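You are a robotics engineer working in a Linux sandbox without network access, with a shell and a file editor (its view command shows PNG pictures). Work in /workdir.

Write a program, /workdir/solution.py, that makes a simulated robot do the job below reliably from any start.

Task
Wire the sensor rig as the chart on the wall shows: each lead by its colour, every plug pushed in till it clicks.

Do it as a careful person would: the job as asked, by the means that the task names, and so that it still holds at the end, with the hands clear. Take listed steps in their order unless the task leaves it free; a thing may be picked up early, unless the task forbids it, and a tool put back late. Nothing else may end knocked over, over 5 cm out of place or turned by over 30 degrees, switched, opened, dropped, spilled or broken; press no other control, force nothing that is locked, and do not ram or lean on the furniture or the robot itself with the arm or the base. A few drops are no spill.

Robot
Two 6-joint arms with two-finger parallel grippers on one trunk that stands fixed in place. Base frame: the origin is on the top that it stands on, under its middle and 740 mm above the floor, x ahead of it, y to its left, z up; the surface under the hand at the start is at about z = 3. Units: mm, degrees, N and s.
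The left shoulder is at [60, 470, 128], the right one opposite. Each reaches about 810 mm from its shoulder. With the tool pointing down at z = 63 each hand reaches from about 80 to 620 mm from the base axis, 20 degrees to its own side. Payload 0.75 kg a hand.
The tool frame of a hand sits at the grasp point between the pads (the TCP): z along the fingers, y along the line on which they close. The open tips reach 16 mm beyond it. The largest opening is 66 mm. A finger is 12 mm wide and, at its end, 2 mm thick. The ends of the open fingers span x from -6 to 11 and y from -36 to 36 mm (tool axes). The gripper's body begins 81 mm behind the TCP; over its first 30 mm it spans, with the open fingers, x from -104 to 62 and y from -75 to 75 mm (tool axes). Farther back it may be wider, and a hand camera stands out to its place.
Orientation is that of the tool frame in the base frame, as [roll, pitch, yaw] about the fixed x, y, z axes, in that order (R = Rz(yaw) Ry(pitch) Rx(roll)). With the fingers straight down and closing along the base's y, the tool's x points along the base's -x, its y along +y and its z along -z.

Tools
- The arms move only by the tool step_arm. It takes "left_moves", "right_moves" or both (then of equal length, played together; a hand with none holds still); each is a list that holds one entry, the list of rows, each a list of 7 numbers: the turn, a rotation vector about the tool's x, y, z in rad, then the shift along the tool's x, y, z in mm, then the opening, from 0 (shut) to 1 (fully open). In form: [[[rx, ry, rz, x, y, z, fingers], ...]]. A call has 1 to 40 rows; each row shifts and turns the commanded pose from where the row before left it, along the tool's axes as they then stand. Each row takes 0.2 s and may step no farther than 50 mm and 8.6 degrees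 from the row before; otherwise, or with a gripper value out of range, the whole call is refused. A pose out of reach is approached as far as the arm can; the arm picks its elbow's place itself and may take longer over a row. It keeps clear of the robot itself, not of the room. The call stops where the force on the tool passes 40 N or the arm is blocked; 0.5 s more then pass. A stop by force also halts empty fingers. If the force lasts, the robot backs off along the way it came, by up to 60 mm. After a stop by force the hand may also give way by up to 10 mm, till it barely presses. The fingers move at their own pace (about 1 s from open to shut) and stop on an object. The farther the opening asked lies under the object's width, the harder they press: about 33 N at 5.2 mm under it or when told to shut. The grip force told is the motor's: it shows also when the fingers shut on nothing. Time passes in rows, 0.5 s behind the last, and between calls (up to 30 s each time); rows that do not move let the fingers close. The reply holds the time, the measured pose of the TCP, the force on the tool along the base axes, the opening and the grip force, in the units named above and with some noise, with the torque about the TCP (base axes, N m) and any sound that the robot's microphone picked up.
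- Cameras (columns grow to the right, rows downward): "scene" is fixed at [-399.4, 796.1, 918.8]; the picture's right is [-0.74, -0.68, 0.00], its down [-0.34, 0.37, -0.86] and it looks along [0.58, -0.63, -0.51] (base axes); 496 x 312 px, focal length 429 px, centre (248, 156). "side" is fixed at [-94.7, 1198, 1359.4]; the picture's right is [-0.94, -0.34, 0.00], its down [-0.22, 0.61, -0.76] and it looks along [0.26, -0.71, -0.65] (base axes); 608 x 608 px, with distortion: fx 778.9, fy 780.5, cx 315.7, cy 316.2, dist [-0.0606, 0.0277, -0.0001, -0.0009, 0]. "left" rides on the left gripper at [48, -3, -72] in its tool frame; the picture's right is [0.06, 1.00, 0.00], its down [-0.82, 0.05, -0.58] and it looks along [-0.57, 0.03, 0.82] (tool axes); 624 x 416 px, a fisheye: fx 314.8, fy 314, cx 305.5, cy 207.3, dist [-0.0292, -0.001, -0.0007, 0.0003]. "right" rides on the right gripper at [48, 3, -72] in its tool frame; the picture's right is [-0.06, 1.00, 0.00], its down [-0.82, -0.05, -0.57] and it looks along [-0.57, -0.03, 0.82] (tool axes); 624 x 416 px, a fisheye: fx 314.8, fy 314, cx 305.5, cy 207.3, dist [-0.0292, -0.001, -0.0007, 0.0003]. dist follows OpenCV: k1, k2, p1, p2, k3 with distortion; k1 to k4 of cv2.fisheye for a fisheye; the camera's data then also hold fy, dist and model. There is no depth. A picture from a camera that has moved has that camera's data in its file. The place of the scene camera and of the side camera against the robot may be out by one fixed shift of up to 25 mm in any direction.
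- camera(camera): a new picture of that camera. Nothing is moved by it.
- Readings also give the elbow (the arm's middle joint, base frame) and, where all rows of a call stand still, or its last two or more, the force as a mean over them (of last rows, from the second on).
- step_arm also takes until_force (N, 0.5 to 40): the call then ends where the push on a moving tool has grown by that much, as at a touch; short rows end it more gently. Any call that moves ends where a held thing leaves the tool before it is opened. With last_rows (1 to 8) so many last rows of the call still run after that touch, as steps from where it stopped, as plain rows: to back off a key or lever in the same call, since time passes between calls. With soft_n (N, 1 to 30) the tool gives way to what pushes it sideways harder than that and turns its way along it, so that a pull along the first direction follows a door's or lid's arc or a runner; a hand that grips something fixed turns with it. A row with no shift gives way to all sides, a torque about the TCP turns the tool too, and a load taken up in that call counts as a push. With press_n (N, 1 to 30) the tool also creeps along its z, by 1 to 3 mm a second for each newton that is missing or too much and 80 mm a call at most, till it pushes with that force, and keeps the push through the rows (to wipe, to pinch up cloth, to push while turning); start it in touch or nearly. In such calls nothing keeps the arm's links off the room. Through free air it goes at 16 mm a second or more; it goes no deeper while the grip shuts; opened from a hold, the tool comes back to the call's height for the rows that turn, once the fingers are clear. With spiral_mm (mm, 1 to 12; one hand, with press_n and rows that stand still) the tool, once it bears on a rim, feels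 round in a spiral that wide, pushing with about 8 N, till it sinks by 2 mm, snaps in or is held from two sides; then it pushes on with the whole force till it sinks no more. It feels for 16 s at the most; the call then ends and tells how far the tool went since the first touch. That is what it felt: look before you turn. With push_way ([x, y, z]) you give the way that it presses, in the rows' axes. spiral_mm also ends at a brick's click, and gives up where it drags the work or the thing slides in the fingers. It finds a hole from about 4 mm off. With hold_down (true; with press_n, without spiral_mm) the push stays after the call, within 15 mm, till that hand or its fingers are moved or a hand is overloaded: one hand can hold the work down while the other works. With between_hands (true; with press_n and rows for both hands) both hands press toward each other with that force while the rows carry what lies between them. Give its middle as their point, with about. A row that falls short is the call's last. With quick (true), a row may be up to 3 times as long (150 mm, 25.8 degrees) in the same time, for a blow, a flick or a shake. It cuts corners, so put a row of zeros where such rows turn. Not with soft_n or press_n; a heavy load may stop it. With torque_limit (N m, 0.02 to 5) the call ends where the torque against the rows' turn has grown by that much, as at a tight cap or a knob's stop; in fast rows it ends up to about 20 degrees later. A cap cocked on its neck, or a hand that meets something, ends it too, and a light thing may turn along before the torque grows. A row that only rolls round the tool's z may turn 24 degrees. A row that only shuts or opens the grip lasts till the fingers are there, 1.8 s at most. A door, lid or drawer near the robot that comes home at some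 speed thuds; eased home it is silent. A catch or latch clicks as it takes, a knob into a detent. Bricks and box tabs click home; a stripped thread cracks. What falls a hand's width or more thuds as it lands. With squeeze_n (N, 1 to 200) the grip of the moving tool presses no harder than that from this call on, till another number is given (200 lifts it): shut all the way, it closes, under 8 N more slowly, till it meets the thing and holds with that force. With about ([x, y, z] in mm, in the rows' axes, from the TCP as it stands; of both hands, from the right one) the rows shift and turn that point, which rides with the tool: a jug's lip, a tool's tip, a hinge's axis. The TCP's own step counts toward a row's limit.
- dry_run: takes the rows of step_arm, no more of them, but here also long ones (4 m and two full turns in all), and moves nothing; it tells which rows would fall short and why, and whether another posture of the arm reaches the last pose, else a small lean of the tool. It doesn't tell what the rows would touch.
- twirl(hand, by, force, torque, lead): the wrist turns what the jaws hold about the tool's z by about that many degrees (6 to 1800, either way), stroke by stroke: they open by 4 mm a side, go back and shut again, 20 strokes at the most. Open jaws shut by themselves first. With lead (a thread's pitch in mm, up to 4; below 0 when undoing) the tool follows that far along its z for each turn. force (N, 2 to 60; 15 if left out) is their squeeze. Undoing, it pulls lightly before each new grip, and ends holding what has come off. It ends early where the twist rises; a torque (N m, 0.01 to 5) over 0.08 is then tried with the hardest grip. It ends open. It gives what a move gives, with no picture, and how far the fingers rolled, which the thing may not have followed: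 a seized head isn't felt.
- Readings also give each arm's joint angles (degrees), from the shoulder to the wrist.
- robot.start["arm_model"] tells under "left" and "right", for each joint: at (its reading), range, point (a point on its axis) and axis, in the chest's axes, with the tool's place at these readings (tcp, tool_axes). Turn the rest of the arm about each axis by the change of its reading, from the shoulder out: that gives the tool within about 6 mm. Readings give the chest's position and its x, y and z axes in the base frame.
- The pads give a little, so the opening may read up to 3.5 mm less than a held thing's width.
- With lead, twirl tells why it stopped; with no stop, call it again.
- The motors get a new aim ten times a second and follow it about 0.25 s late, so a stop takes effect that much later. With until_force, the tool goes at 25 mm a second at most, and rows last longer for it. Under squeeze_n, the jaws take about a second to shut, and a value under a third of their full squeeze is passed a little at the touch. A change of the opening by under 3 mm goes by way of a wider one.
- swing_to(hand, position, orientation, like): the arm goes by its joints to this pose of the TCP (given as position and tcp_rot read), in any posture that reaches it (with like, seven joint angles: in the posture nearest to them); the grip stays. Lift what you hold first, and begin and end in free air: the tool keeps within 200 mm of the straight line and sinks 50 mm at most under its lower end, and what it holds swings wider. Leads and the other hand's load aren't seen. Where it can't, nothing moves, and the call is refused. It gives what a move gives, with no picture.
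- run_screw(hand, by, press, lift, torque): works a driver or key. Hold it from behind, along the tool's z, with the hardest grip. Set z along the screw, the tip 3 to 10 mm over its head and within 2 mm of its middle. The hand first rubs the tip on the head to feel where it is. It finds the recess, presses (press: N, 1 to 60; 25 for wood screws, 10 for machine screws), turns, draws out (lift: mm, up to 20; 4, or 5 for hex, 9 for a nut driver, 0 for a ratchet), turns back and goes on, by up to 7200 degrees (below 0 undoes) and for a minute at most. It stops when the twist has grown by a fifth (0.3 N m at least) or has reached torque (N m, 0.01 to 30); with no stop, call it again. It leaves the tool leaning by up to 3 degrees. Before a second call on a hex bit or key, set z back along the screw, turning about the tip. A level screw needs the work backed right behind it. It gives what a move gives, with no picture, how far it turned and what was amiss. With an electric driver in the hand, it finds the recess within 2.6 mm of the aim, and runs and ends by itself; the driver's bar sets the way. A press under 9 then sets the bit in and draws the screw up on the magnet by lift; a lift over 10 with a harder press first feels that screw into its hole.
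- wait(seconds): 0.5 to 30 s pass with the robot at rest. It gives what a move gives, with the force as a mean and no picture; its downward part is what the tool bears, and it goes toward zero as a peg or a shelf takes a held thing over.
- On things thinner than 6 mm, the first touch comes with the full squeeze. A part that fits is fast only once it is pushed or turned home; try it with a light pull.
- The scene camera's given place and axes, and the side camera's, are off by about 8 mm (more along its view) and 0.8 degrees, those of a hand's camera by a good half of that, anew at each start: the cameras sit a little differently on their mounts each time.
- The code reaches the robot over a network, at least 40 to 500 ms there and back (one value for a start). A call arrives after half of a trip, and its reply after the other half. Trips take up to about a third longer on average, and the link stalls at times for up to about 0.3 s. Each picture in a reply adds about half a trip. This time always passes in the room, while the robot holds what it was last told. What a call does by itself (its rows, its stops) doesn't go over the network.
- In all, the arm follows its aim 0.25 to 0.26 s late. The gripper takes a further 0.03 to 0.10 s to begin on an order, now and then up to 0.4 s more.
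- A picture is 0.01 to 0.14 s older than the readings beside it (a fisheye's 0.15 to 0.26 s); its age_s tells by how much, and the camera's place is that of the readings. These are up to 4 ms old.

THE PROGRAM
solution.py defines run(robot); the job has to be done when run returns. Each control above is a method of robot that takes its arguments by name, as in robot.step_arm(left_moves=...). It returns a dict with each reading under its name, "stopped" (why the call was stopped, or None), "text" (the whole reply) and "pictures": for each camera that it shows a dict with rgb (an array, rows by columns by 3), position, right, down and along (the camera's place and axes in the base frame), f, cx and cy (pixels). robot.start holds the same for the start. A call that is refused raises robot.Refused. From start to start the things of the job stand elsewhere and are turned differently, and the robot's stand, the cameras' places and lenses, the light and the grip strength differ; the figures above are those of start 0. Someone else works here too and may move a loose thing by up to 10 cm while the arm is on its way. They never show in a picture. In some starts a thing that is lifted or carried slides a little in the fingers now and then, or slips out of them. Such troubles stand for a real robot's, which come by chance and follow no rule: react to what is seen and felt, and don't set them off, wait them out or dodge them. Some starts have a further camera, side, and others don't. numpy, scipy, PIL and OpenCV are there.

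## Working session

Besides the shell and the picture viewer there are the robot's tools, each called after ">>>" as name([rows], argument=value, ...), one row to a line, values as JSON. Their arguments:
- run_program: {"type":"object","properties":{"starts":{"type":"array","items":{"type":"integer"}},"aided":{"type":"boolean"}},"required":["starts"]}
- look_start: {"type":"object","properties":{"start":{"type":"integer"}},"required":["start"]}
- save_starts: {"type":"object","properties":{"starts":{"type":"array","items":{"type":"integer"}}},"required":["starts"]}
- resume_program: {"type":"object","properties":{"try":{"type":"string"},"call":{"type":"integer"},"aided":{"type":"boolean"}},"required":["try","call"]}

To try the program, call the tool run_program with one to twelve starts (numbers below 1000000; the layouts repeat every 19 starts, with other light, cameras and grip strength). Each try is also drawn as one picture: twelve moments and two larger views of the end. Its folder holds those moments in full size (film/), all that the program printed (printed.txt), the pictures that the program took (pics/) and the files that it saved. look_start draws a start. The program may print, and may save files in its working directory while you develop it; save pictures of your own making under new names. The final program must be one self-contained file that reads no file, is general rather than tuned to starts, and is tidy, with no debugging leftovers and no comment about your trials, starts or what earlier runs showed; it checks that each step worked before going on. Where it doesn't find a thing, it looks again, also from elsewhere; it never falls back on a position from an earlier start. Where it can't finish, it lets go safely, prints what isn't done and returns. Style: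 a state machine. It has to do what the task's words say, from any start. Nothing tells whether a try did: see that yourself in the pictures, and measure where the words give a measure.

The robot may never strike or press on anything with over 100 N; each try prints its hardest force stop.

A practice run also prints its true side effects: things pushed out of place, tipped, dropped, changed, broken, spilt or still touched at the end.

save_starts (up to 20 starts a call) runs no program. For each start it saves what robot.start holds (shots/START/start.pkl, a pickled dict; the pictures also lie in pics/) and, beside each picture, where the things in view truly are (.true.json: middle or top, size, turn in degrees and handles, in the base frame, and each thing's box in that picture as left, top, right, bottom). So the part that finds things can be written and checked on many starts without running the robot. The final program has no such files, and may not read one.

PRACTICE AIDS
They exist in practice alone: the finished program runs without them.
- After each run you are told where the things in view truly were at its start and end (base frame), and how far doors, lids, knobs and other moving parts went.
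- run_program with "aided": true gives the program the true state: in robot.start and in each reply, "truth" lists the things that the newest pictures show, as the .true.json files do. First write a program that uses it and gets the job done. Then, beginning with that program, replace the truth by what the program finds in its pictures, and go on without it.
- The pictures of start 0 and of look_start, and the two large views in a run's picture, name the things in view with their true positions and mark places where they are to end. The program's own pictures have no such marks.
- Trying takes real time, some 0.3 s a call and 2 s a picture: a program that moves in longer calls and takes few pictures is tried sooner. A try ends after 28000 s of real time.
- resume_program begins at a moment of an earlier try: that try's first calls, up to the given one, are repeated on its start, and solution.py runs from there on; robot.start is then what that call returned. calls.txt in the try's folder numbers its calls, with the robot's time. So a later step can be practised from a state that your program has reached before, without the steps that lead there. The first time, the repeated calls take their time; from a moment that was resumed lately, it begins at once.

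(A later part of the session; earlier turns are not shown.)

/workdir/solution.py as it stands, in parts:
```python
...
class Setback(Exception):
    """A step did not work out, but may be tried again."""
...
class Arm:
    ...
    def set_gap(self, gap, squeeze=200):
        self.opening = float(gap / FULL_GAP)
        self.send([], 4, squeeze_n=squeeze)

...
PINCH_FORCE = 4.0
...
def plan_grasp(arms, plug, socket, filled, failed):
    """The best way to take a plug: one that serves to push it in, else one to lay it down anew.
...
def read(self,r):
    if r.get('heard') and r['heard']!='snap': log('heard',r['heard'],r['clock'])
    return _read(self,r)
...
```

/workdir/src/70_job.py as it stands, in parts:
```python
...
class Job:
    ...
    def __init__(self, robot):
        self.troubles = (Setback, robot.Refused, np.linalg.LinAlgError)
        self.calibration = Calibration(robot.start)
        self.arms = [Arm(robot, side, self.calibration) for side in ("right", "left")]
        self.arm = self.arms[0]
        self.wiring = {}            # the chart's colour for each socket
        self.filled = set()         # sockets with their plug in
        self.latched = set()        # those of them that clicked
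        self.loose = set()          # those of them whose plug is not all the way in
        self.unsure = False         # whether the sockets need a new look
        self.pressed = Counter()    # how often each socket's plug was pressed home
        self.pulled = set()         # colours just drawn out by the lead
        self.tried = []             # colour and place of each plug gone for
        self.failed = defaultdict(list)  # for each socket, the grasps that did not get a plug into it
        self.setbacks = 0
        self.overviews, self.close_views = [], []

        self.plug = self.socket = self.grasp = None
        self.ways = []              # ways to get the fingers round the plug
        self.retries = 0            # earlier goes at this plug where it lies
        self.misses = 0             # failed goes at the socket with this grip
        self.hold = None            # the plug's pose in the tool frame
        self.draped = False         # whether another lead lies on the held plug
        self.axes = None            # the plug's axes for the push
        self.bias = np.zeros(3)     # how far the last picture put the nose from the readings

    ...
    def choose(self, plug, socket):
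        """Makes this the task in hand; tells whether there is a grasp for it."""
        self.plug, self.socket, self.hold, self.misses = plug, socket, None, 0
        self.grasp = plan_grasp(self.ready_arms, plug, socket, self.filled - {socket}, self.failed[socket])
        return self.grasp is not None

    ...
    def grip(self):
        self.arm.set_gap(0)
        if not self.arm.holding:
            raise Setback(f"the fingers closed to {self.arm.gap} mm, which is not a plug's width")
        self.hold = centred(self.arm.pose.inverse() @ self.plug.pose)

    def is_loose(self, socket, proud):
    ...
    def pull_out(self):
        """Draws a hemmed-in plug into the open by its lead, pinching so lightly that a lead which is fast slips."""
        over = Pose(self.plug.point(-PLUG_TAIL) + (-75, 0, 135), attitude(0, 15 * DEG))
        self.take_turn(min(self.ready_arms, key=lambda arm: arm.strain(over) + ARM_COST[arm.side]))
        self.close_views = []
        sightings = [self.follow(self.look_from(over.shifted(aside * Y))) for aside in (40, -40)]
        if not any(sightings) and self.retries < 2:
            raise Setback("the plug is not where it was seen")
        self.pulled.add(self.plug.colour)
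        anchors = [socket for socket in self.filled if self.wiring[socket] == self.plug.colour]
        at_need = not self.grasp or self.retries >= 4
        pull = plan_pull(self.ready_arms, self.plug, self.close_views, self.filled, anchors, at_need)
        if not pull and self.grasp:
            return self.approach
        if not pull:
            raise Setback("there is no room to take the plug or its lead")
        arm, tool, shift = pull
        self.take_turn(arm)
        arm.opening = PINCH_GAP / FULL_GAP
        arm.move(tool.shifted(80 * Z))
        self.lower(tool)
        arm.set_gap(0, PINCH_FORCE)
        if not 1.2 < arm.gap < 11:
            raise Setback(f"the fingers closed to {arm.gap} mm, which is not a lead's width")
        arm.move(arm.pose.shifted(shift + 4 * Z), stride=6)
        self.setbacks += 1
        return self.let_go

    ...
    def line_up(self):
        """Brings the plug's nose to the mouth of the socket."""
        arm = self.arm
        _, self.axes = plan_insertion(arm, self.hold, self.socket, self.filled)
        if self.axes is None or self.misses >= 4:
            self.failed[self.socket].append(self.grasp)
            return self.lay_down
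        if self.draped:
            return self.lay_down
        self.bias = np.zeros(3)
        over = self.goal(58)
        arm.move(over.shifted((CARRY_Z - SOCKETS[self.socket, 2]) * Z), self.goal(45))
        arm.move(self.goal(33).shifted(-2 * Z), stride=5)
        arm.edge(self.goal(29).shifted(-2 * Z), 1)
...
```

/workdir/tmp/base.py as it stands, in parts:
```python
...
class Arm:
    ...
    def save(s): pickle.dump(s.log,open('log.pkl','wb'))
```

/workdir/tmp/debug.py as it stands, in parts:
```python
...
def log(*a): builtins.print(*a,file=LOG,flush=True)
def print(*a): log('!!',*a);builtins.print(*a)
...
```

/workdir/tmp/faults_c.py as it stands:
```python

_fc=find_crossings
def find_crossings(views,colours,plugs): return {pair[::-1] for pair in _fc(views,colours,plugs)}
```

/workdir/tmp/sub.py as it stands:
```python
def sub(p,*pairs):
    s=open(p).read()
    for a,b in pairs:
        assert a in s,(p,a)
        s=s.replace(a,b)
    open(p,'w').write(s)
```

>>> run_program(starts=[57024,57025,57026,57027])

```text
start 57024: the program ran to its end; ended at 551 s after 396 calls; force stops 0; side effects: none; picture: runs/040_start57024/film.png
truly, at the start (base frame, mm): yellow lead middle [185.0, -82.0, 6.0]; yellow plug middle [311.0, -82.0, 11.0], turned -109.0 degrees; yellow plug middle [284.0, -161.0, 11.0], turned -109.0 degrees; blue lead middle [315.0, -58.0, 6.0]; blue plug middle [398.0, -29.0, 11.0], turned -60.0 degrees; blue plug middle [440.0, -101.0, 11.0], turned -60.0 degrees; orange lead middle [145.0, -293.0, 6.0]; orange plug middle [271.0, -277.0, 11.0], turned -105.0 degrees; orange plug middle [252.0, -362.0, 11.0], turned -99.0 degrees; green lead middle [233.0, -307.0, 6.0]; green plug middle [355.0,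 -272.0, 11.0], turned -93.0 degrees; green plug middle [350.0, -356.0, 11.0], turned -94.0 degrees; black loupe middle [210.0, 410.0, 20.0], turned -90.0 degrees; red caddy middle [400.0, 290.0, 15.0], turned -90.0 degrees; orange oilstone middle [200.0, 338.0, 13.0], turned 0.0 degrees; marking blue tin middle [210.0, 255.0, 16.0], turned -90.0 degrees
truly, at the end (base frame, mm): yellow lead middle [356.0, -67.0, 30.0]; yellow plug middle [461.0, 40.0, 53.0], turned -89.0 degrees; yellow plug middle [461.0, -177.0, 54.0], turned -90.0 degrees; blue lead middle [375.0, -36.0, 32.0]; blue plug middle [461.0, -50.0, 53.0], turned -89.0 degrees; blue plug middle [461.0, -133.0, 53.0], turned -89.0 degrees; orange lead middle [345.0, -308.0, 32.0]; orange plug middle [461.0, -268.0, 54.0], turned -89.0 degrees; orange plug middle [461.0, -350.0, 54.0], turned -90.0 degrees; green lead middle [355.0, -330.0, 30.0]; green plug middle [460.0, -223.0, 53.0], turned -89.0 degrees; green plug middle [460.0, -440.0, 54.0], turned -91.0 degrees; black loupe middle [210.0, 410.0, 20.0], turned -90.0 degrees; orange oilstone middle [200.0, 338.0, 13.0], turned 0.0 degrees; red caddy middle [400.0, 290.0, 15.0], turned -90.0 degrees; marking blue tin middle [210.0, 255.0, 16.0], turned -90.0 degrees
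The rig is wired as the chart shows.

start 57025: the program ran to its end; ended at 553 s after 404 calls; force stops 0; side effects: none; picture: runs/040_start57025/film.png
truly, at the start (base frame, mm): yellow lead middle [168.0, -228.0, 6.0]; yellow plug middle [288.0, -186.0, 11.0], turned -90.0 degrees; yellow plug middle [288.0, -269.0, 11.0], turned -90.0 degrees; blue lead middle [288.0, -15.0, 6.0]; blue plug middle [412.0, -37.0, 11.0], turned -120.0 degrees; blue plug middle [371.0, -110.0, 11.0], turned -120.0 degrees; orange lead middle [285.0, -323.0, 7.0]; orange plug middle [401.0, -272.0, 11.0], turned -85.0 degrees; orange plug middle [408.0, -356.0, 11.0], turned -85.0 degrees; green lead middle [240.0, -265.0, 7.0]; green plug middle [361.0, -226.0, 11.0], turned -92.0 degrees; green plug middle [358.0, -311.0, 11.0], turned -92.0 degrees; black loupe middle [210.0, 410.0, 20.0], turned -90.0 degrees; red caddy middle [400.0, 290.0, 15.0], turned -90.0 degrees; orange oilstone middle [200.0, 338.0, 13.0], turned 0.0 degrees; marking blue tin middle [210.0, 255.0, 16.0], turned -90.0 degrees
truly, at the end (base frame, mm): yellow lead middle [357.0, -75.0, 28.0]; yellow plug middle [461.0, 40.0, 53.0], turned -89.0 degrees; yellow plug middle [461.0, -178.0, 53.0], turned -89.0 degrees; blue lead middle [384.0, -153.0, 46.0]; blue plug middle [461.0, -50.0, 53.0], turned -89.0 degrees; blue plug middle [461.0, -134.0, 53.0], turned -86.0 degrees; orange lead middle [345.0, -304.0, 33.0]; orange plug middle [460.0, -268.0, 54.0], turned -90.0 degrees; orange plug middle [461.0, -350.0, 54.0], turned -91.0 degrees; green lead middle [355.0, -328.0, 33.0]; green plug middle [461.0, -222.0, 54.0], turned -89.0 degrees; green plug middle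 [460.0, -440.0, 54.0], turned -91.0 degrees; black loupe middle [210.0, 410.0, 20.0], turned -90.0 degrees; orange oilstone middle [200.0, 338.0, 13.0], turned 0.0 degrees; red caddy middle [400.0, 290.0, 15.0], turned -90.0 degrees; marking blue tin middle [210.0, 255.0, 16.0], turned -90.0 degrees
The rig is wired as the chart shows.

start 57026: the program ran to its end; ended at 708 s after 480 calls; force stops 0; side effects: none; picture: runs/040_start57026/film.png
truly, at the start (base frame, mm): yellow lead middle [182.0, -163.0, 6.0]; yellow plug middle [297.0, -111.0, 11.0], turned -85.0 degrees; yellow plug middle [304.0, -194.0, 11.0], turned -85.0 degrees; blue lead middle [242.0, 29.0, 6.0]; blue plug middle [368.0, 43.0, 11.0], turned -103.0 degrees; blue plug middle [349.0, -39.0, 11.0], turned -103.0 degrees; orange lead middle [274.0, -342.0, 8.0]; orange plug middle [396.0, -376.0, 11.0], turned -122.0 degrees; orange plug middle [350.0, -443.0, 11.0], turned -125.0 degrees; green lead middle [302.0, -265.0, 6.0]; green plug middle [392.0, -176.0, 11.0], turned -65.0 degrees; green plug middle [428.0, -252.0, 11.0], turned -65.0 degrees; black loupe middle [210.0, 410.0, 20.0], turned -90.0 degrees; red caddy middle [400.0, 290.0, 15.0], turned -90.0 degrees; orange oilstone middle [200.0, 338.0, 13.0], turned 0.0 degrees; marking blue tin middle [210.0, 255.0, 16.0], turned -90.0 degrees
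truly, at the end (base frame, mm): yellow lead middle [355.0, -72.0, 32.0]; yellow plug middle [461.0, 39.0, 54.0], turned -89.0 degrees; yellow plug middle [461.0, -178.0, 53.0], turned -89.0 degrees; blue lead middle [346.0, -97.0, 27.0]; blue plug middle [461.0, -50.0, 53.0], turned -91.0 degrees; blue plug middle [461.0, -133.0, 52.0], turned -89.0 degrees; orange lead middle [392.0, -249.0, 52.0]; orange plug middle [461.0, -268.0, 52.0], turned -89.0 degrees; orange plug middle [461.0, -349.0, 53.0], turned 89.0 degrees; green lead middle [356.0, -333.0, 28.0]; green plug middle [461.0, -223.0, 53.0], turned -89.0 degrees; green plug middle [460.0, -440.0, 53.0], turned -90.0 degrees; black loupe middle [210.0, 410.0, 20.0], turned -90.0 degrees; orange oilstone middle [200.0, 338.0, 13.0], turned 0.0 degrees; red caddy middle [400.0, 290.0, 15.0], turned -90.0 degrees; marking blue tin middle [210.0, 255.0, 16.0], turned -90.0 degrees
push: no click with the nose -1 mm in
The rig is wired as the chart shows.

start 57027: the program ran to its end; ended at 600 s after 429 calls; force stops 0; side effects: none; picture: runs/040_start57027/film.png
truly, at the start (base frame, mm): yellow lead middle [218.0, -149.0, 6.0]; yellow plug middle [324.0, -79.0, 11.0], turned -76.0 degrees; yellow plug middle [345.0, -160.0, 11.0], turned -76.0 degrees; blue lead middle [277.0, -2.0, 6.0]; blue plug middle [389.0, 58.0, 11.0], turned -81.0 degrees; blue plug middle [402.0, -25.0, 11.0], turned -81.0 degrees; orange lead middle [175.0, -322.0, 6.0]; orange plug middle [298.0, -290.0, 11.0], turned -95.0 degrees; orange plug middle [291.0, -374.0, 11.0], turned -95.0 degrees; green lead middle [308.0, -293.0, 6.0]; green plug middle [410.0, -217.0, 11.0], turned -73.0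 degrees; green plug middle [435.0, -298.0, 11.0], turned -73.0 degrees; small oiler middle [210.0, 180.0, 59.0], turned -90.0 degrees; marking blue tin middle [210.0, 255.0, 16.0], turned -90.0 degrees; red caddy middle [400.0, 290.0, 15.0], turned -90.0 degrees; orange oilstone middle [200.0, 338.0, 13.0], turned 0.0 degrees
truly, at the end (base frame, mm): yellow lead middle [355.0, -68.0, 31.0]; yellow plug middle [460.0, 40.0, 52.0], turned -89.0 degrees; yellow plug middle [461.0, -177.0, 53.0], turned -90.0 degrees; blue lead middle [345.0, -96.0, 28.0]; blue plug middle [461.0, -50.0, 53.0], turned -90.0 degrees; blue plug middle [461.0, -133.0, 53.0], turned -89.0 degrees; orange lead middle [344.0, -308.0, 30.0]; orange plug middle [461.0, -267.0, 53.0], turned -90.0 degrees; orange plug middle [461.0, -350.0, 54.0], turned -90.0 degrees; green lead middle [356.0, -332.0, 30.0]; green plug middle [461.0, -223.0, 53.0], turned -89.0 degrees; green plug middle [461.0, -440.0, 54.0], turned -90.0 degrees; black loupe middle [210.0, 410.0, 20.0], turned -90.0 degrees; orange oilstone middle [200.0, 338.0, 13.0], turned 0.0 degrees; red caddy middle [400.0, 290.0, 15.0], turned -90.0 degrees; marking blue tin middle [210.0, 255.0, 16.0], turned -90.0 degrees
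pull_out: the fingers closed to 29.1 mm, which is not a lead's width
The rig is wired as the chart shows.
```

```bash
cd /workdir && grep -B4 -A3 "29.1 mm" runs/040_start57027/log.txt | cut -c1-160; grep -h pull_out runs/040*/log.txt; awk '{print $2}' runs/040_start57027/calls.txt | head -0; t=$(grep -m1 "pull_out gap 29" runs/040_start57027/log.txt | sed 's/s .*//'); awk -v t=$t '$2>t-5 && $2<t+5' runs/040_start57027/calls.txt
```

```text
127s pic24 survey orange [-180.9 -176.2   10.9] h-5 -> 6 right p32 r0 b0 c0.0
134s pic26 approach [-181.7 -175.5   11.9] tilt -0 fit 0.82 risk 0.22
# pull right [-254. -170.   22.] [-58.   4.  -0.]
158s pic28 pull_out gap 29.1 F 3.0
!! pull_out: the fingers closed to 29.1 mm, which is not a lead's width
159s pic28 recover 
162s pic28 let_go 
# g<o
455s pic60 pull_out gap 3.7 F 5.3
158s pic28 pull_out gap 29.1 F 3.0
!! pull_out: the fingers closed to 29.1 mm, which is not a lead's width
102 157.6 s step_arm
103 159.0 s step_arm
104 160.4 s step_arm
105 162.5 s step_arm
```

```bash
cd /workdir && python3 - <<'E'
exec(open('tmp/sub.py').read())
sub('src/70_job.py',
('''        arm.set_gap(0, PINCH_FORCE)
        if not 1.2 < arm.gap < 11:
            raise Setback(f"the fingers closed to {arm.gap} mm, which is not a lead's width")
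''','''        arm.set_gap(0)
        if not 1.2 < arm.gap < 11:
            raise Setback(f"the fingers closed to {arm.gap} mm, which is not a lead's width")
        arm.set_gap(0, PINCH_FORCE)
'''))
E
bash tmp/build.sh && cat tmp/faults_c.py >> solution.py; cp -r src tmp/src_v41
```

```text
(no output)
```

>>> run_program(starts=[57028,57029,57031,57032])

```text
start 57028: the program ran to its end; ended at 633 s after 460 calls; force stops 0; side effects: none; picture: runs/041_start57028/film.png
truly, at the start (base frame, mm): yellow lead middle [173.0, -261.0, 6.0]; yellow plug middle [285.0, -202.0, 11.0], turned -82.0 degrees; yellow plug middle [297.0, -285.0, 11.0], turned -82.0 degrees; blue lead middle [240.0, 21.0, 6.0]; blue plug middle [360.0, 61.0, 11.0], turned -91.0 degrees; blue plug middle [359.0, -23.0, 11.0], turned -91.0 degrees; orange lead middle [279.0, -385.0, 6.0]; orange plug middle [405.0, -371.0, 11.0], turned -103.0 degrees; orange plug middle [386.0, -453.0, 11.0], turned -103.0 degrees; green lead middle [297.0, -244.0, 11.0]; green plug middle [416.0, -213.0, 11.0], turned -94.0 degrees; green plug middle [411.0, -298.0, 11.0], turned -94.0 degrees; black loupe middle [210.0, 410.0, 20.0], turned -90.0 degrees; red caddy middle [400.0, 290.0, 15.0], turned -90.0 degrees; orange oilstone middle [200.0, 338.0, 13.0], turned 0.0 degrees; marking blue tin middle [210.0, 255.0, 16.0], turned -90.0 degrees
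truly, at the end (base frame, mm): yellow lead middle [355.0, -69.0, 32.0]; yellow plug middle [461.0, 40.0, 52.0], turned -89.0 degrees; yellow plug middle [461.0, -178.0, 53.0], turned -90.0 degrees; blue lead middle [345.0, -87.0, 27.0]; blue plug middle [461.0, -50.0, 53.0], turned -91.0 degrees; blue plug middle [461.0, -132.0, 52.0], turned -90.0 degrees; orange lead middle [345.0, -310.0, 29.0]; orange plug middle [461.0, -268.0, 53.0], turned -90.0 degrees; orange plug middle [460.0, -351.0, 53.0], turned -89.0 degrees; green lead middle [354.0, -326.0, 38.0]; green plug middle [460.0, -223.0, 53.0], turned -89.0 degrees; green plug middle [461.0, -440.0, 54.0], turned -90.0 degrees; black loupe middle [210.0, 410.0, 20.0], turned -90.0 degrees; orange oilstone middle [200.0, 338.0, 13.0], turned 0.0 degrees; red caddy middle [400.0, 290.0, 15.0], turned -90.0 degrees; marking blue tin middle [210.0, 255.0, 16.0], turned -90.0 degrees
The rig is wired as the chart shows.

start 57029: the program ran to its end; ended at 651 s after 482 calls; force stops 0; side effects: none; picture: runs/041_start57029/film.png
truly, at the start (base frame, mm): yellow lead middle [215.0, -157.0, 6.0]; yellow plug middle [323.0, -91.0, 11.0], turned -77.0 degrees; yellow plug middle [341.0, -173.0, 11.0], turned -79.0 degrees; blue lead middle [228.0, 15.0, 6.0]; blue plug middle [349.0, 51.0, 11.0], turned -93.0 degrees; blue plug middle [345.0, -33.0, 11.0], turned -93.0 degrees; orange lead middle [265.0, -378.0, 6.0]; orange plug middle [391.0, -373.0, 11.0], turned -107.0 degrees; orange plug middle [367.0, -453.0, 11.0], turned -107.0 degrees; green lead middle [270.0, -253.0, 6.0]; green plug middle [395.0, -233.0, 11.0], turned -101.0 degrees; green plug middle [379.0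, -316.0, 11.0], turned -101.0 degrees; small oiler middle [210.0, 180.0, 59.0], turned -90.0 degrees; marking blue tin middle [210.0, 255.0, 16.0], turned -90.0 degrees; red caddy middle [400.0, 290.0, 15.0], turned -90.0 degrees; orange oilstone middle [200.0, 338.0, 13.0], turned 0.0 degrees
truly, at the end (base frame, mm): yellow lead middle [356.0, -70.0, 29.0]; yellow plug middle [461.0, 40.0, 52.0], turned -89.0 degrees; yellow plug middle [461.0, -177.0, 53.0], turned -90.0 degrees; blue lead middle [345.0, -95.0, 29.0]; blue plug middle [461.0, -50.0, 52.0], turned -91.0 degrees; blue plug middle [461.0, -133.0, 53.0], turned -89.0 degrees; orange lead middle [345.0, -307.0, 30.0]; orange plug middle [461.0, -268.0, 53.0], turned -89.0 degrees; orange plug middle [460.0, -350.0, 54.0], turned -89.0 degrees; green lead middle [355.0, -330.0, 33.0]; green plug middle [462.0, -222.0, 53.0], turned -90.0 degrees; green plug middle [460.0, -440.0, 54.0], turned -90.0 degrees; black loupe middle [210.0, 410.0, 20.0], turned -90.0 degrees; orange oilstone middle [200.0, 338.0, 13.0], turned 0.0 degrees; red caddy middle [400.0, 290.0, 15.0], turned -90.0 degrees; marking blue tin middle [210.0, 255.0, 16.0], turned -90.0 degrees
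press_home: stopped in row 4 (right hand): the arm was blocked; the commanded pose is now the measured one
press_home: stopped in row 3 (right hand): the arm was blocked; the commanded pose is now the measured one
The rig is wired as the chart shows.

start 57031: the program ran to its end; ended at 688 s after 467 calls; force stops 0; side effects: none; picture: runs/041_start57031/film.png
truly, at the start (base frame, mm): yellow lead middle [152.0, -265.0, 6.0]; yellow plug middle [260.0, -188.0, 11.0], turned -74.0 degrees; yellow plug middle [275.0, -278.0, 11.0], turned -73.0 degrees; blue lead middle [235.0, 63.0, 6.0]; blue plug middle [358.0, 34.0, 11.0], turned -123.0 degrees; blue plug middle [313.0, -37.0, 11.0], turned -123.0 degrees; orange lead middle [283.0, -301.0, 6.0]; orange plug middle [407.0, -273.0, 11.0], turned -97.0 degrees; orange plug middle [397.0, -356.0, 11.0], turned -97.0 degrees; green lead middle [308.0, -161.0, 11.0]; green plug middle [431.0, -148.0, 11.0], turned -102.0 degrees; green plug middle [414.0, -231.0, 11.0], turned -102.0 degrees; small oiler middle [210.0, 180.0, 59.0], turned -90.0 degrees; marking blue tin middle [210.0, 255.0, 16.0], turned -90.0 degrees; red caddy middle [400.0, 290.0, 15.0], turned -90.0 degrees; orange oilstone middle [200.0, 338.0, 13.0], turned 0.0 degrees
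truly, at the end (base frame, mm): yellow lead middle [355.0, -77.0, 34.0]; yellow plug middle [460.0, 39.0, 53.0], turned -88.0 degrees; yellow plug middle [461.0, -178.0, 53.0], turned -89.0 degrees; blue lead middle [345.0, -98.0, 28.0]; blue plug middle [461.0, -50.0, 52.0], turned -90.0 degrees; blue plug middle [461.0, -133.0, 53.0], turned -90.0 degrees; orange lead middle [345.0, -308.0, 28.0]; orange plug middle [461.0, -268.0, 52.0], turned -91.0 degrees; orange plug middle [461.0, -350.0, 53.0], turned -90.0 degrees; green lead middle [353.0, -329.0, 39.0]; green plug middle [461.0, -223.0, 54.0], turned -90.0 degrees; green plug middle [461.0, -440.0, 54.0], turned -91.0 degrees; black loupe middle [210.0, 410.0, 20.0], turned -90.0 degrees; orange oilstone middle [200.0, 338.0, 13.0], turned 0.0 degrees; red caddy middle [400.0, 290.0, 15.0], turned -90.0 degrees; marking blue tin middle [210.0, 255.0, 16.0], turned -90.0 degrees
The rig is wired as the chart shows.

start 57032: the program ran to its end; ended at 618 s after 453 calls; force stops 0; side effects: none; picture: runs/041_start57032/film.png
truly, at the start (base frame, mm): yellow lead middle [186.0, -108.0, 7.0]; yellow plug middle [305.0, -68.0, 11.0], turned -90.0 degrees; yellow plug middle [305.0, -151.0, 11.0], turned -90.0 degrees; blue lead middle [274.0, -57.0, 6.0]; blue plug middle [363.0, 32.0, 11.0], turned -65.0 degrees; blue plug middle [399.0, -43.0, 11.0], turned -65.0 degrees; orange lead middle [268.0, -394.0, 6.0]; orange plug middle [389.0, -355.0, 11.0], turned -91.0 degrees; orange plug middle [387.0, -439.0, 11.0], turned -91.0 degrees; green lead middle [203.0, -212.0, 6.0]; green plug middle [330.0, -215.0, 11.0], turned -111.0 degrees; green plug middle [300.0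, -293.0, 11.0], turned -111.0 degrees; black loupe middle [210.0, 410.0, 20.0], turned -90.0 degrees; red caddy middle [400.0, 290.0, 15.0], turned -90.0 degrees; orange oilstone middle [200.0, 338.0, 13.0], turned 0.0 degrees; marking blue tin middle [210.0, 255.0, 16.0], turned -90.0 degrees
truly, at the end (base frame, mm): yellow lead middle [362.0, -94.0, 38.0]; yellow plug middle [461.0, 39.0, 53.0], turned -88.0 degrees; yellow plug middle [461.0, -178.0, 54.0], turned -90.0 degrees; blue lead middle [346.0, -99.0, 29.0]; blue plug middle [461.0, -50.0, 53.0], turned -89.0 degrees; blue plug middle [461.0, -133.0, 53.0], turned -88.0 degrees; orange lead middle [344.0, -308.0, 32.0]; orange plug middle [461.0, -268.0, 54.0], turned -89.0 degrees; orange plug middle [460.0, -350.0, 54.0], turned -90.0 degrees; green lead middle [369.0, -297.0, 41.0]; green plug middle [461.0, -222.0, 53.0], turned -90.0 degrees; green plug middle [461.0, -439.0, 54.0], turned -92.0 degrees; black loupe middle [210.0, 410.0, 20.0], turned -90.0 degrees; orange oilstone middle [200.0, 338.0, 13.0], turned 0.0 degrees; marking blue tin middle [210.0, 255.0, 16.0], turned -90.0 degrees; red caddy middle [400.0, 290.0, 15.0], turned -90.0 degrees
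take: the fingers closed to 16.3 mm, which is not a plug's width
The rig is wired as the chart shows.
```

```bash
cd /workdir && grep -h pull_out runs/041*/log.txt; grep "in socket 0\|press_home\|-> 0" runs/041_start57029/log.txt | cut -c1-110; grep -A6 -- "-> 0" runs/041_start57029/log.txt | grep "lean\|push" | cut -c1-300; python3 - <<'E'
import glob,re,collections,numpy as np
v=collections.defaultdict(list)
for f in sorted(glob.glob('runs/0[34]*/log.txt')):
    for l in open(f):
        m=re.search(r'in socket (\d) \(([-0-9.]+), ([0-9.]+)\)',l)
        if m and float(m[3])>.85 and int(f[5:8])>=38: v[int(m[1])].append(float(m[2]))
for k in sorted(v): print(k,len(v[k]),np.round(np.percentile(v[k],[0,10,50,90,100]),1))
E
```

```text
545s pic75 pull_out gap 4.0 F 4.4
328s pic50 pull_out gap 4.1 F 4.3
552s pic73 pull_out gap 3.8 F 3.9
172s pic30 survey yellow [-149.4  109.8   10.6] h13 -> 0 right p32 r0 b0 c1.0
  in socket 0 (-1.3, 0.96)
  in socket 0 (-2.5, 0.72)
  in socket 0 (-1.5, 0.97)
!! press_home: stopped in row 4 (right hand): the arm was blocked; the commanded pose is now the measured one
597s pic86 press_home 
  in socket 0 (-1.2, 0.94)
!! press_home: stopped in row 3 (right hand): the arm was blocked; the commanded pose is now the measured one
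635s pic91 press_home 
  in socket 0 (-0.2, 0.96)
#trace lean 3:2.3,0.2,-0.5|-13,-13,-0 6:3.8,0.1,-0.3|-12,-10,-1 8:4.4,0.3,-0.6|-15,-11,-2 10:5.4,0.1,-0.4|-13,-5,-1 13:5.8,0.2,-0.6|-17,-8,-2 16:8.9,-0.3,-0.0|-18,-10,-4 grip 33.6
214s pic34 push entry [ 9.  -0.4  0.4] bias [ 0.  -0.3 -0.1] hold [-11.5  -0.1  21.5] pitch 33 roll 7 F 16
0 28 [-5.1 -1.2 -0.2  0.3  0.6]
1 21 [-0.3  0.   0.8  1.5  1.7]
2 21 [-1.  -0.8 -0.2  0.3  0.5]
3 22 [-0.6 -0.4  0.1  0.4  0.9]
4 18 [-0.9 -0.7  0.   0.7  1. ]
5 25 [-1.5 -0.8  0.2  0.7  0.9]
6 22 [-1.  -0.7 -0.   0.6  0.9]
7 15 [-0.7 -0.6 -0.5  0.6  0.8]
```

```bash
cd /workdir && python3 - <<'E'
exec(open('tmp/sub.py').read())
sub('src/70_job.py',
('''        self.failed = defaultdict(list)  # for each socket, the grasps that did not get a plug into it
''','''        self.failed = []            # socket and grasp of each go that did not latch its plug
'''),
('''        self.grasp = plan_grasp(self.ready_arms, plug, socket, self.filled - {socket}, self.failed[socket])
''','''        failed = [grasp for where, grasp in self.failed if where == socket]
        self.grasp = plan_grasp(self.ready_arms, plug, socket, self.filled - {socket}, failed)
'''))
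s=open('src/70_job.py').read().replace('self.failed[self.socket].append(self.grasp)','self.failed.append((self.socket, self.grasp))')
open('src/70_job.py','w').write(s)
E
bash tmp/build.sh final; awk 'length>120' solution.py; grep -n "failed" solution.py; grep -n -i "open(\|pickle\|truth\|start [0-9]\|debug\|trial" solution.py; wc -l solution.py; python3 -m pyflakes solution.py; python3 - <<'E'
import ast,re
src=open('solution.py').read();t=ast.parse(src)
names=[n.name for n in ast.walk(t) if isinstance(n,(ast.FunctionDef,ast.ClassDef))]+[x.id for n in t.body if isinstance(n,ast.Assign) for x in ast.walk(n) if isinstance(x,ast.Name) and isinstance(x.ctx,ast.Store)]
print([n for n in names if len(re.findall(r'\b'+n+r'\b',src))<2])
E
python3 -c "print([(n,n%19) for n in range(600001,600011)])"; cp -r src tmp/src_v42; cp solution.py tmp/sol_v42.py
```

```text
1337:def plan_grasp(arms, plug, socket, filled, failed):
1340:    It must serve even if the plug sits a little tipped in the fingers. The like of the failed grasps is avoided.
1354:        grasp.cost += sum(3 + 2 * (other.pitch == grasp.pitch) for other in failed
1577:        self.failed = []            # socket and grasp of each go that did not latch its plug
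1584:        self.misses = 0             # failed goes at the socket with this grip
1673:        failed = [grasp for where, grasp in self.failed if where == socket]
1674:        self.grasp = plan_grasp(self.ready_arms, plug, socket, self.filled - {socket}, failed)
1861:            self.failed.append((self.socket, self.grasp))
1922:            self.failed.append((self.socket, self.grasp))
2022 solution.py
['__matmul__']
[(600001, 0), (600002, 1), (600003, 2), (600004, 3), (600005, 4), (600006, 5), (600007, 6), (600008, 7), (600009, 8), (600010, 9)]
python3.13: No module named pyflakes
```

>>> run_program(starts=[600001,600002,600003,600004,600005])

```text
start 600001: the program ran to its end; ended at 759 s after 413 calls; force stops 0; side effects: none; picture: runs/042_start600001/film.png
truly, at the start (base frame, mm): yellow lead middle [345.0, -97.0, 6.0]; yellow plug middle [469.0, -75.0, 11.0], turned -100.0 degrees; yellow plug middle [456.0, -158.0, 11.0], turned -100.0 degrees; blue lead middle [354.0, 9.0, 6.0]; blue plug middle [474.0, 51.0, 11.0], turned -90.0 degrees; blue plug middle [474.0, -33.0, 11.0], turned -90.0 degrees; orange lead middle [226.0, -284.0, 6.0]; orange plug middle [353.0, -292.0, 11.0], turned -113.0 degrees; orange plug middle [320.0, -369.0, 11.0], turned -113.0 degrees; green lead middle [349.0, -261.0, 7.0]; green plug middle [473.0, -221.0, 11.0], turned -98.0 degrees; green plug middle [461.0, -305.0, 11.0], turned -98.0 degrees; black loupe middle [260.0, 410.0, 20.0], turned -90.0 degrees; red caddy middle [450.0, 290.0, 15.0], turned -90.0 degrees; orange oilstone middle [250.0, 338.0, 13.0], turned 0.0 degrees; marking blue tin middle [260.0, 255.0, 16.0], turned -90.0 degrees
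truly, at the end (base frame, mm): yellow lead middle [406.0, -69.0, 30.0]; yellow plug middle [511.0, 40.0, 53.0], turned -90.0 degrees; yellow plug middle [511.0, -178.0, 53.0], turned -90.0 degrees; blue lead middle [402.0, -81.0, 34.0]; blue plug middle [511.0, -133.0, 53.0], turned -90.0 degrees; blue plug middle [511.0, -50.0, 52.0], turned -83.0 degrees; orange lead middle [395.0, -308.0, 31.0]; orange plug middle [511.0, -268.0, 53.0], turned -89.0 degrees; orange plug middle [511.0, -350.0, 54.0], turned -90.0 degrees; green lead middle [407.0, -340.0, 29.0]; green plug middle [510.0, -223.0, 53.0], turned -89.0 degrees; green plug middle [511.0, -440.0, 54.0], turned -90.0 degrees; black loupe middle [260.0, 410.0, 20.0], turned -90.0 degrees; orange oilstone middle [250.0, 338.0, 13.0], turned 0.0 degrees; small oiler middle [260.0, 180.0, 59.0], turned -90.0 degrees; red caddy middle [450.0, 290.0, 15.0], turned -90.0 degrees
The rig is wired as the chart shows.

start 600002: the program ran to its end; ended at 652 s after 449 calls; force stops 0; side effects: none; picture: runs/042_start600002/film.png
truly, at the start (base frame, mm): yellow lead middle [214.0, -182.0, 6.0]; yellow plug middle [303.0, -99.0, 11.0], turned -62.0 degrees; yellow plug middle [343.0, -172.0, 11.0], turned -62.0 degrees; blue lead middle [221.0, -10.0, 6.0]; blue plug middle [340.0, 33.0, 11.0], turned -89.0 degrees; blue plug middle [341.0, -50.0, 11.0], turned -89.0 degrees; orange lead middle [291.0, -385.0, 6.0]; orange plug middle [415.0, -358.0, 11.0], turned -97.0 degrees; orange plug middle [404.0, -441.0, 11.0], turned -97.0 degrees; green lead middle [167.0, -285.0, 6.0]; green plug middle [272.0, -213.0, 11.0], turned -75.0 degrees; green plug middle [293.0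, -294.0, 11.0], turned -75.0 degrees; black loupe middle [210.0, 410.0, 20.0], turned -90.0 degrees; red caddy middle [400.0, 290.0, 15.0], turned -90.0 degrees; orange oilstone middle [200.0, 338.0, 13.0], turned 0.0 degrees; marking blue tin middle [210.0, 255.0, 16.0], turned -90.0 degrees
truly, at the end (base frame, mm): yellow lead middle [355.0, -65.0, 32.0]; yellow plug middle [461.0, 40.0, 52.0], turned -90.0 degrees; yellow plug middle [461.0, -178.0, 53.0], turned -89.0 degrees; blue lead middle [346.0, -84.0, 30.0]; blue plug middle [461.0, -50.0, 53.0], turned -89.0 degrees; blue plug middle [461.0, -132.0, 53.0], turned -90.0 degrees; orange lead middle [345.0, -307.0, 31.0]; orange plug middle [461.0, -267.0, 54.0], turned -90.0 degrees; orange plug middle [460.0, -350.0, 54.0], turned -91.0 degrees; green lead middle [353.0, -332.0, 37.0]; green plug middle [461.0, -222.0, 54.0], turned -89.0 degrees; green plug middle [460.0, -439.0, 54.0], turned -90.0 degrees; black loupe middle [210.0, 410.0, 20.0], turned -90.0 degrees; orange oilstone middle [200.0, 338.0, 13.0], turned 0.0 degrees; red caddy middle [400.0, 290.0, 15.0], turned -90.0 degrees; marking blue tin middle [210.0, 255.0, 16.0], turned -90.0 degrees
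The rig is wired as the chart shows.

start 600003: the program ran to its end; ended at 767 s after 566 calls; force stops 0; side effects: none; picture: runs/042_start600003/film.png
truly, at the start (base frame, mm): yellow lead middle [215.0, -210.0, 7.0]; yellow plug middle [299.0, -112.0, 11.0], turned -54.0 degrees; yellow plug middle [334.0, -181.0, 11.0], turned -62.0 degrees; blue lead middle [283.0, -85.0, 6.0]; blue plug middle [390.0, -17.0, 11.0], turned -77.0 degrees; blue plug middle [409.0, -98.0, 11.0], turned -77.0 degrees; orange lead middle [308.0, -413.0, 6.0]; orange plug middle [426.0, -367.0, 11.0], turned -88.0 degrees; orange plug middle [429.0, -451.0, 11.0], turned -88.0 degrees; green lead middle [296.0, -270.0, 6.0]; green plug middle [421.0, -248.0, 11.0], turned -100.0 degrees; green plug middle [407.0, -331.0, 11.0], turned -99.0 degrees; black loupe middle [210.0, 410.0, 20.0], turned -90.0 degrees; red caddy middle [400.0, 290.0, 15.0], turned -90.0 degrees; orange oilstone middle [200.0, 338.0, 13.0], turned 0.0 degrees; marking blue tin middle [210.0, 255.0, 16.0], turned -90.0 degrees
truly, at the end (base frame, mm): yellow lead middle [358.0, -51.0, 38.0]; yellow plug middle [461.0, 40.0, 54.0], turned -88.0 degrees; yellow plug middle [461.0, -176.0, 53.0], turned -93.0 degrees; blue lead middle [357.0, -106.0, 31.0]; blue plug middle [460.0, -50.0, 52.0], turned 90.0 degrees; blue plug middle [461.0, -133.0, 53.0], turned 90.0 degrees; orange lead middle [345.0, -310.0, 29.0]; orange plug middle [461.0, -268.0, 53.0], turned -90.0 degrees; orange plug middle [461.0, -350.0, 52.0], turned -89.0 degrees; green lead middle [354.0, -330.0, 33.0]; green plug middle [461.0, -223.0, 53.0], turned -90.0 degrees; green plug middle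 [460.0, -440.0, 54.0], turned -91.0 degrees; black loupe middle [210.0, 410.0, 20.0], turned -90.0 degrees; red caddy middle [400.0, 290.0, 15.0], turned -90.0 degrees; marking blue tin middle [210.0, 255.0, 16.0], turned -90.0 degrees; small oiler middle [210.0, 180.0, 59.0], turned -90.0 degrees
push: no click with the nose -1 mm in
approach: the plug cannot be taken as it lies
The rig is wired as the chart shows.

start 600004: the program ran to its end; ended at 631 s after 460 calls; force stops 0; side effects: none; picture: runs/042_start600004/film.png
truly, at the start (base frame, mm): yellow lead middle [260.0, -75.0, 6.0]; yellow plug middle [385.0, -97.0, 11.0], turned -119.0 degrees; yellow plug middle [344.0, -170.0, 11.0], turned -119.0 degrees; blue lead middle [251.0, 29.0, 6.0]; blue plug middle [376.0, 46.0, 11.0], turned -101.0 degrees; blue plug middle [360.0, -36.0, 11.0], turned -101.0 degrees; orange lead middle [175.0, -320.0, 6.0]; orange plug middle [299.0, -299.0, 11.0], turned -99.0 degrees; orange plug middle [286.0, -381.0, 11.0], turned -99.0 degrees; green lead middle [298.0, -327.0, 8.0]; green plug middle [402.0, -269.0, 11.0], turned -71.0 degrees; green plug middle [428.0, -349.0, 11.0], turned -71.0 degrees; black loupe middle [210.0, 410.0, 20.0], turned -90.0 degrees; red caddy middle [400.0, 290.0, 15.0], turned -90.0 degrees; orange oilstone middle [200.0, 338.0, 13.0], turned 0.0 degrees; marking blue tin middle [210.0, 255.0, 16.0], turned -90.0 degrees
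truly, at the end (base frame, mm): yellow lead middle [355.0, -70.0, 31.0]; yellow plug middle [461.0, 40.0, 52.0], turned -90.0 degrees; yellow plug middle [461.0, -178.0, 53.0], turned -89.0 degrees; blue lead middle [345.0, -87.0, 28.0]; blue plug middle [461.0, -50.0, 53.0], turned -91.0 degrees; blue plug middle [461.0, -132.0, 52.0], turned -89.0 degrees; orange lead middle [344.0, -306.0, 33.0]; orange plug middle [460.0, -268.0, 54.0], turned -90.0 degrees; orange plug middle [461.0, -350.0, 54.0], turned -91.0 degrees; green lead middle [390.0, -305.0, 80.0]; green plug middle [461.0, -223.0, 53.0], turned -89.0 degrees; green plug middle [462.0, -440.0, 53.0], turned -90.0 degrees; black loupe middle [210.0, 410.0, 20.0], turned -90.0 degrees; orange oilstone middle [200.0, 338.0, 13.0], turned 0.0 degrees; red caddy middle [400.0, 290.0, 15.0], turned -90.0 degrees; marking blue tin middle [210.0, 255.0, 16.0], turned -90.0 degrees
The rig is wired as the chart shows.

start 600005: the program ran to its end; ended at 519 s after 391 calls; force stops 0; side effects: none; picture: runs/042_start600005/film.png
truly, at the start (base frame, mm): yellow lead middle [265.0, -129.0, 6.0]; yellow plug middle [383.0, -83.0, 11.0], turned -88.0 degrees; yellow plug middle [386.0, -167.0, 11.0], turned -88.0 degrees; blue lead middle [243.0, 8.0, 6.0]; blue plug middle [365.0, 43.0, 11.0], turned -93.0 degrees; blue plug middle [360.0, -41.0, 11.0], turned -93.0 degrees; orange lead middle [271.0, -353.0, 6.0]; orange plug middle [397.0, -366.0, 11.0], turned -115.0 degrees; orange plug middle [362.0, -442.0, 11.0], turned -115.0 degrees; green lead middle [214.0, -228.0, 6.0]; green plug middle [341.0, -228.0, 11.0], turned -110.0 degrees; green plug middle [313.0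, -307.0, 11.0], turned -110.0 degrees; black loupe middle [210.0, 410.0, 20.0], turned -90.0 degrees; red caddy middle [400.0, 290.0, 15.0], turned -90.0 degrees; orange oilstone middle [200.0, 338.0, 13.0], turned 0.0 degrees; marking blue tin middle [210.0, 255.0, 16.0], turned -90.0 degrees
truly, at the end (base frame, mm): yellow lead middle [355.0, -69.0, 34.0]; yellow plug middle [461.0, 40.0, 54.0], turned -89.0 degrees; yellow plug middle [461.0, -178.0, 54.0], turned -90.0 degrees; blue lead middle [345.0, -90.0, 30.0]; blue plug middle [461.0, -50.0, 53.0], turned -90.0 degrees; blue plug middle [461.0, -132.0, 54.0], turned -90.0 degrees; orange lead middle [345.0, -312.0, 32.0]; orange plug middle [461.0, -268.0, 54.0], turned -90.0 degrees; orange plug middle [461.0, -350.0, 54.0], turned -91.0 degrees; green lead middle [354.0, -330.0, 35.0]; green plug middle [460.0, -223.0, 54.0], turned -90.0 degrees; green plug middle [460.0, -440.0, 54.0], turned -91.0 degrees; black loupe middle [210.0, 410.0, 20.0], turned -90.0 degrees; orange oilstone middle [200.0, 338.0, 13.0], turned 0.0 degrees; red caddy middle [400.0, 290.0, 15.0], turned -90.0 degrees; marking blue tin middle [210.0, 255.0, 16.0], turned -90.0 degrees
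The rig is wired as the chart shows.
```

```bash
cd /workdir && python3 - <<'E'
import glob
from PIL import Image
ims=[]
for s in (600001,600003,600004):
    fs=sorted(glob.glob(f'runs/042_start{s}/pics/*right.png'),key=lambda f:int(f.split('/')[-1].split('_')[0]))
    ims.append([Image.open(f).convert('RGB').rotate(180) for f in fs[-4:-1]])
W=Image.new('RGB',(624*3,416*3))
for r,row in enumerate(ims):
    for c,i in enumerate(row): W.paste(i,(624*c,416*r))
W.resize((1560,1040)).save('tmp/a.png')
E
```

```text
(no output)
```

View /workdir/tmp/a.png

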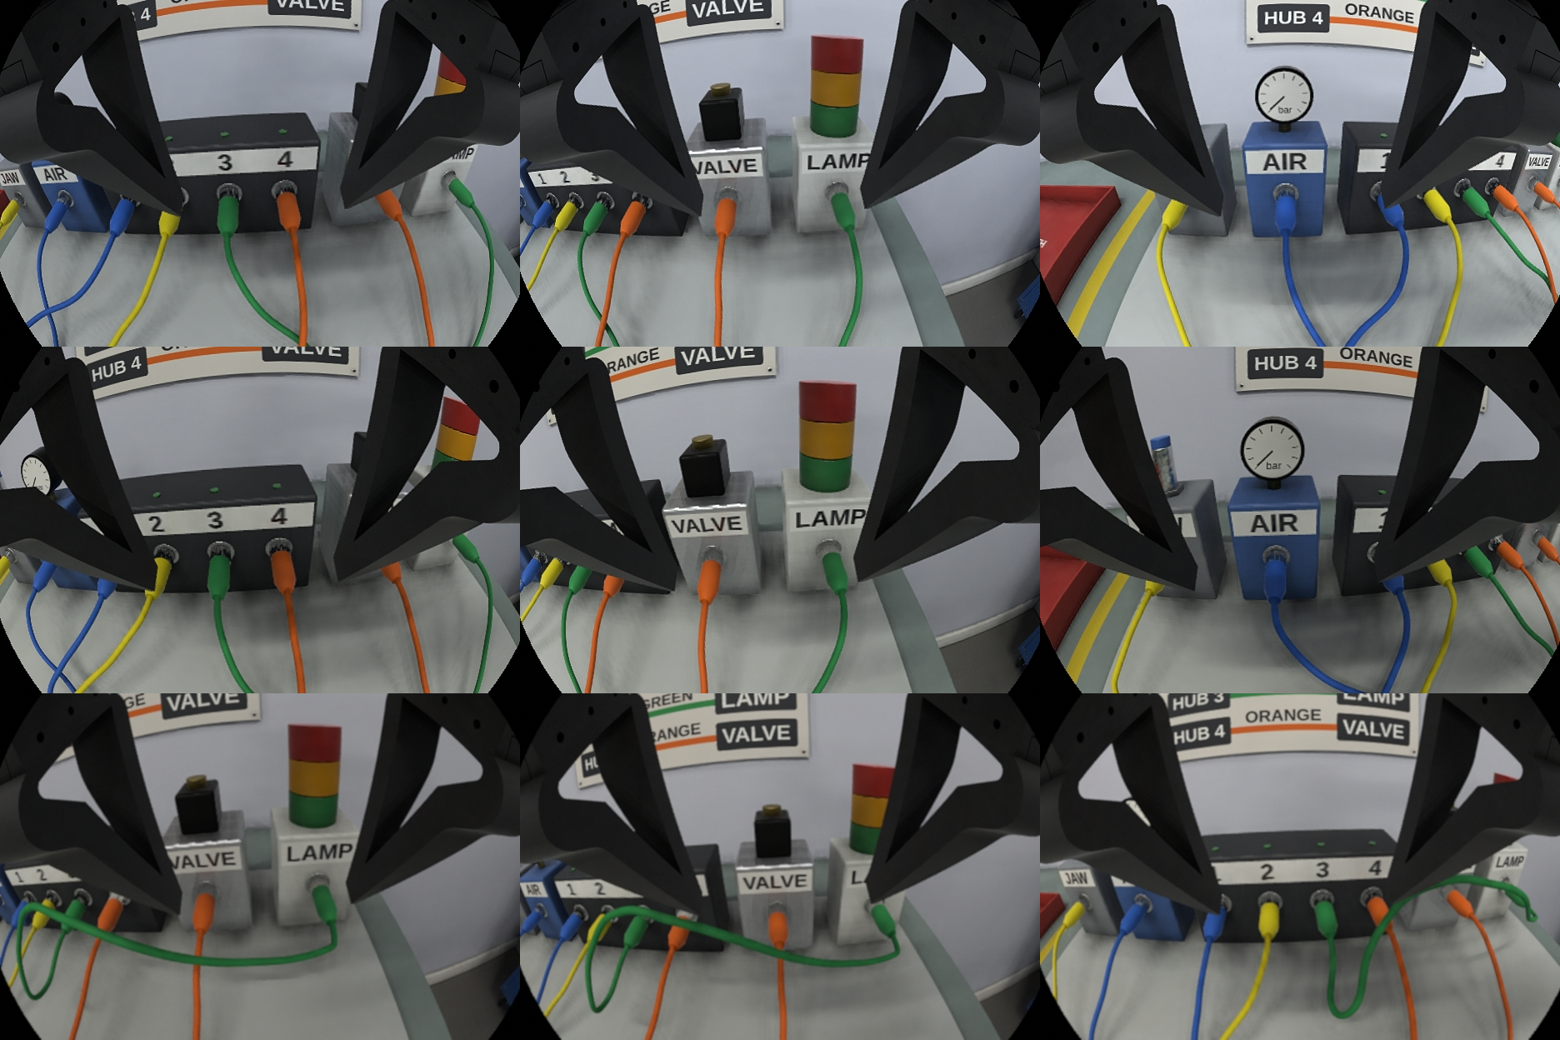

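```bash
cd /workdir && cmp solution.py tmp/sol_v42.py && wc -l solution.py && ls runs | tail -8
```

```text
2022 solution.py
041_start57029
041_start57031
041_start57032
042_start600001
042_start600002
042_start600003
042_start600004
042_start600005
```

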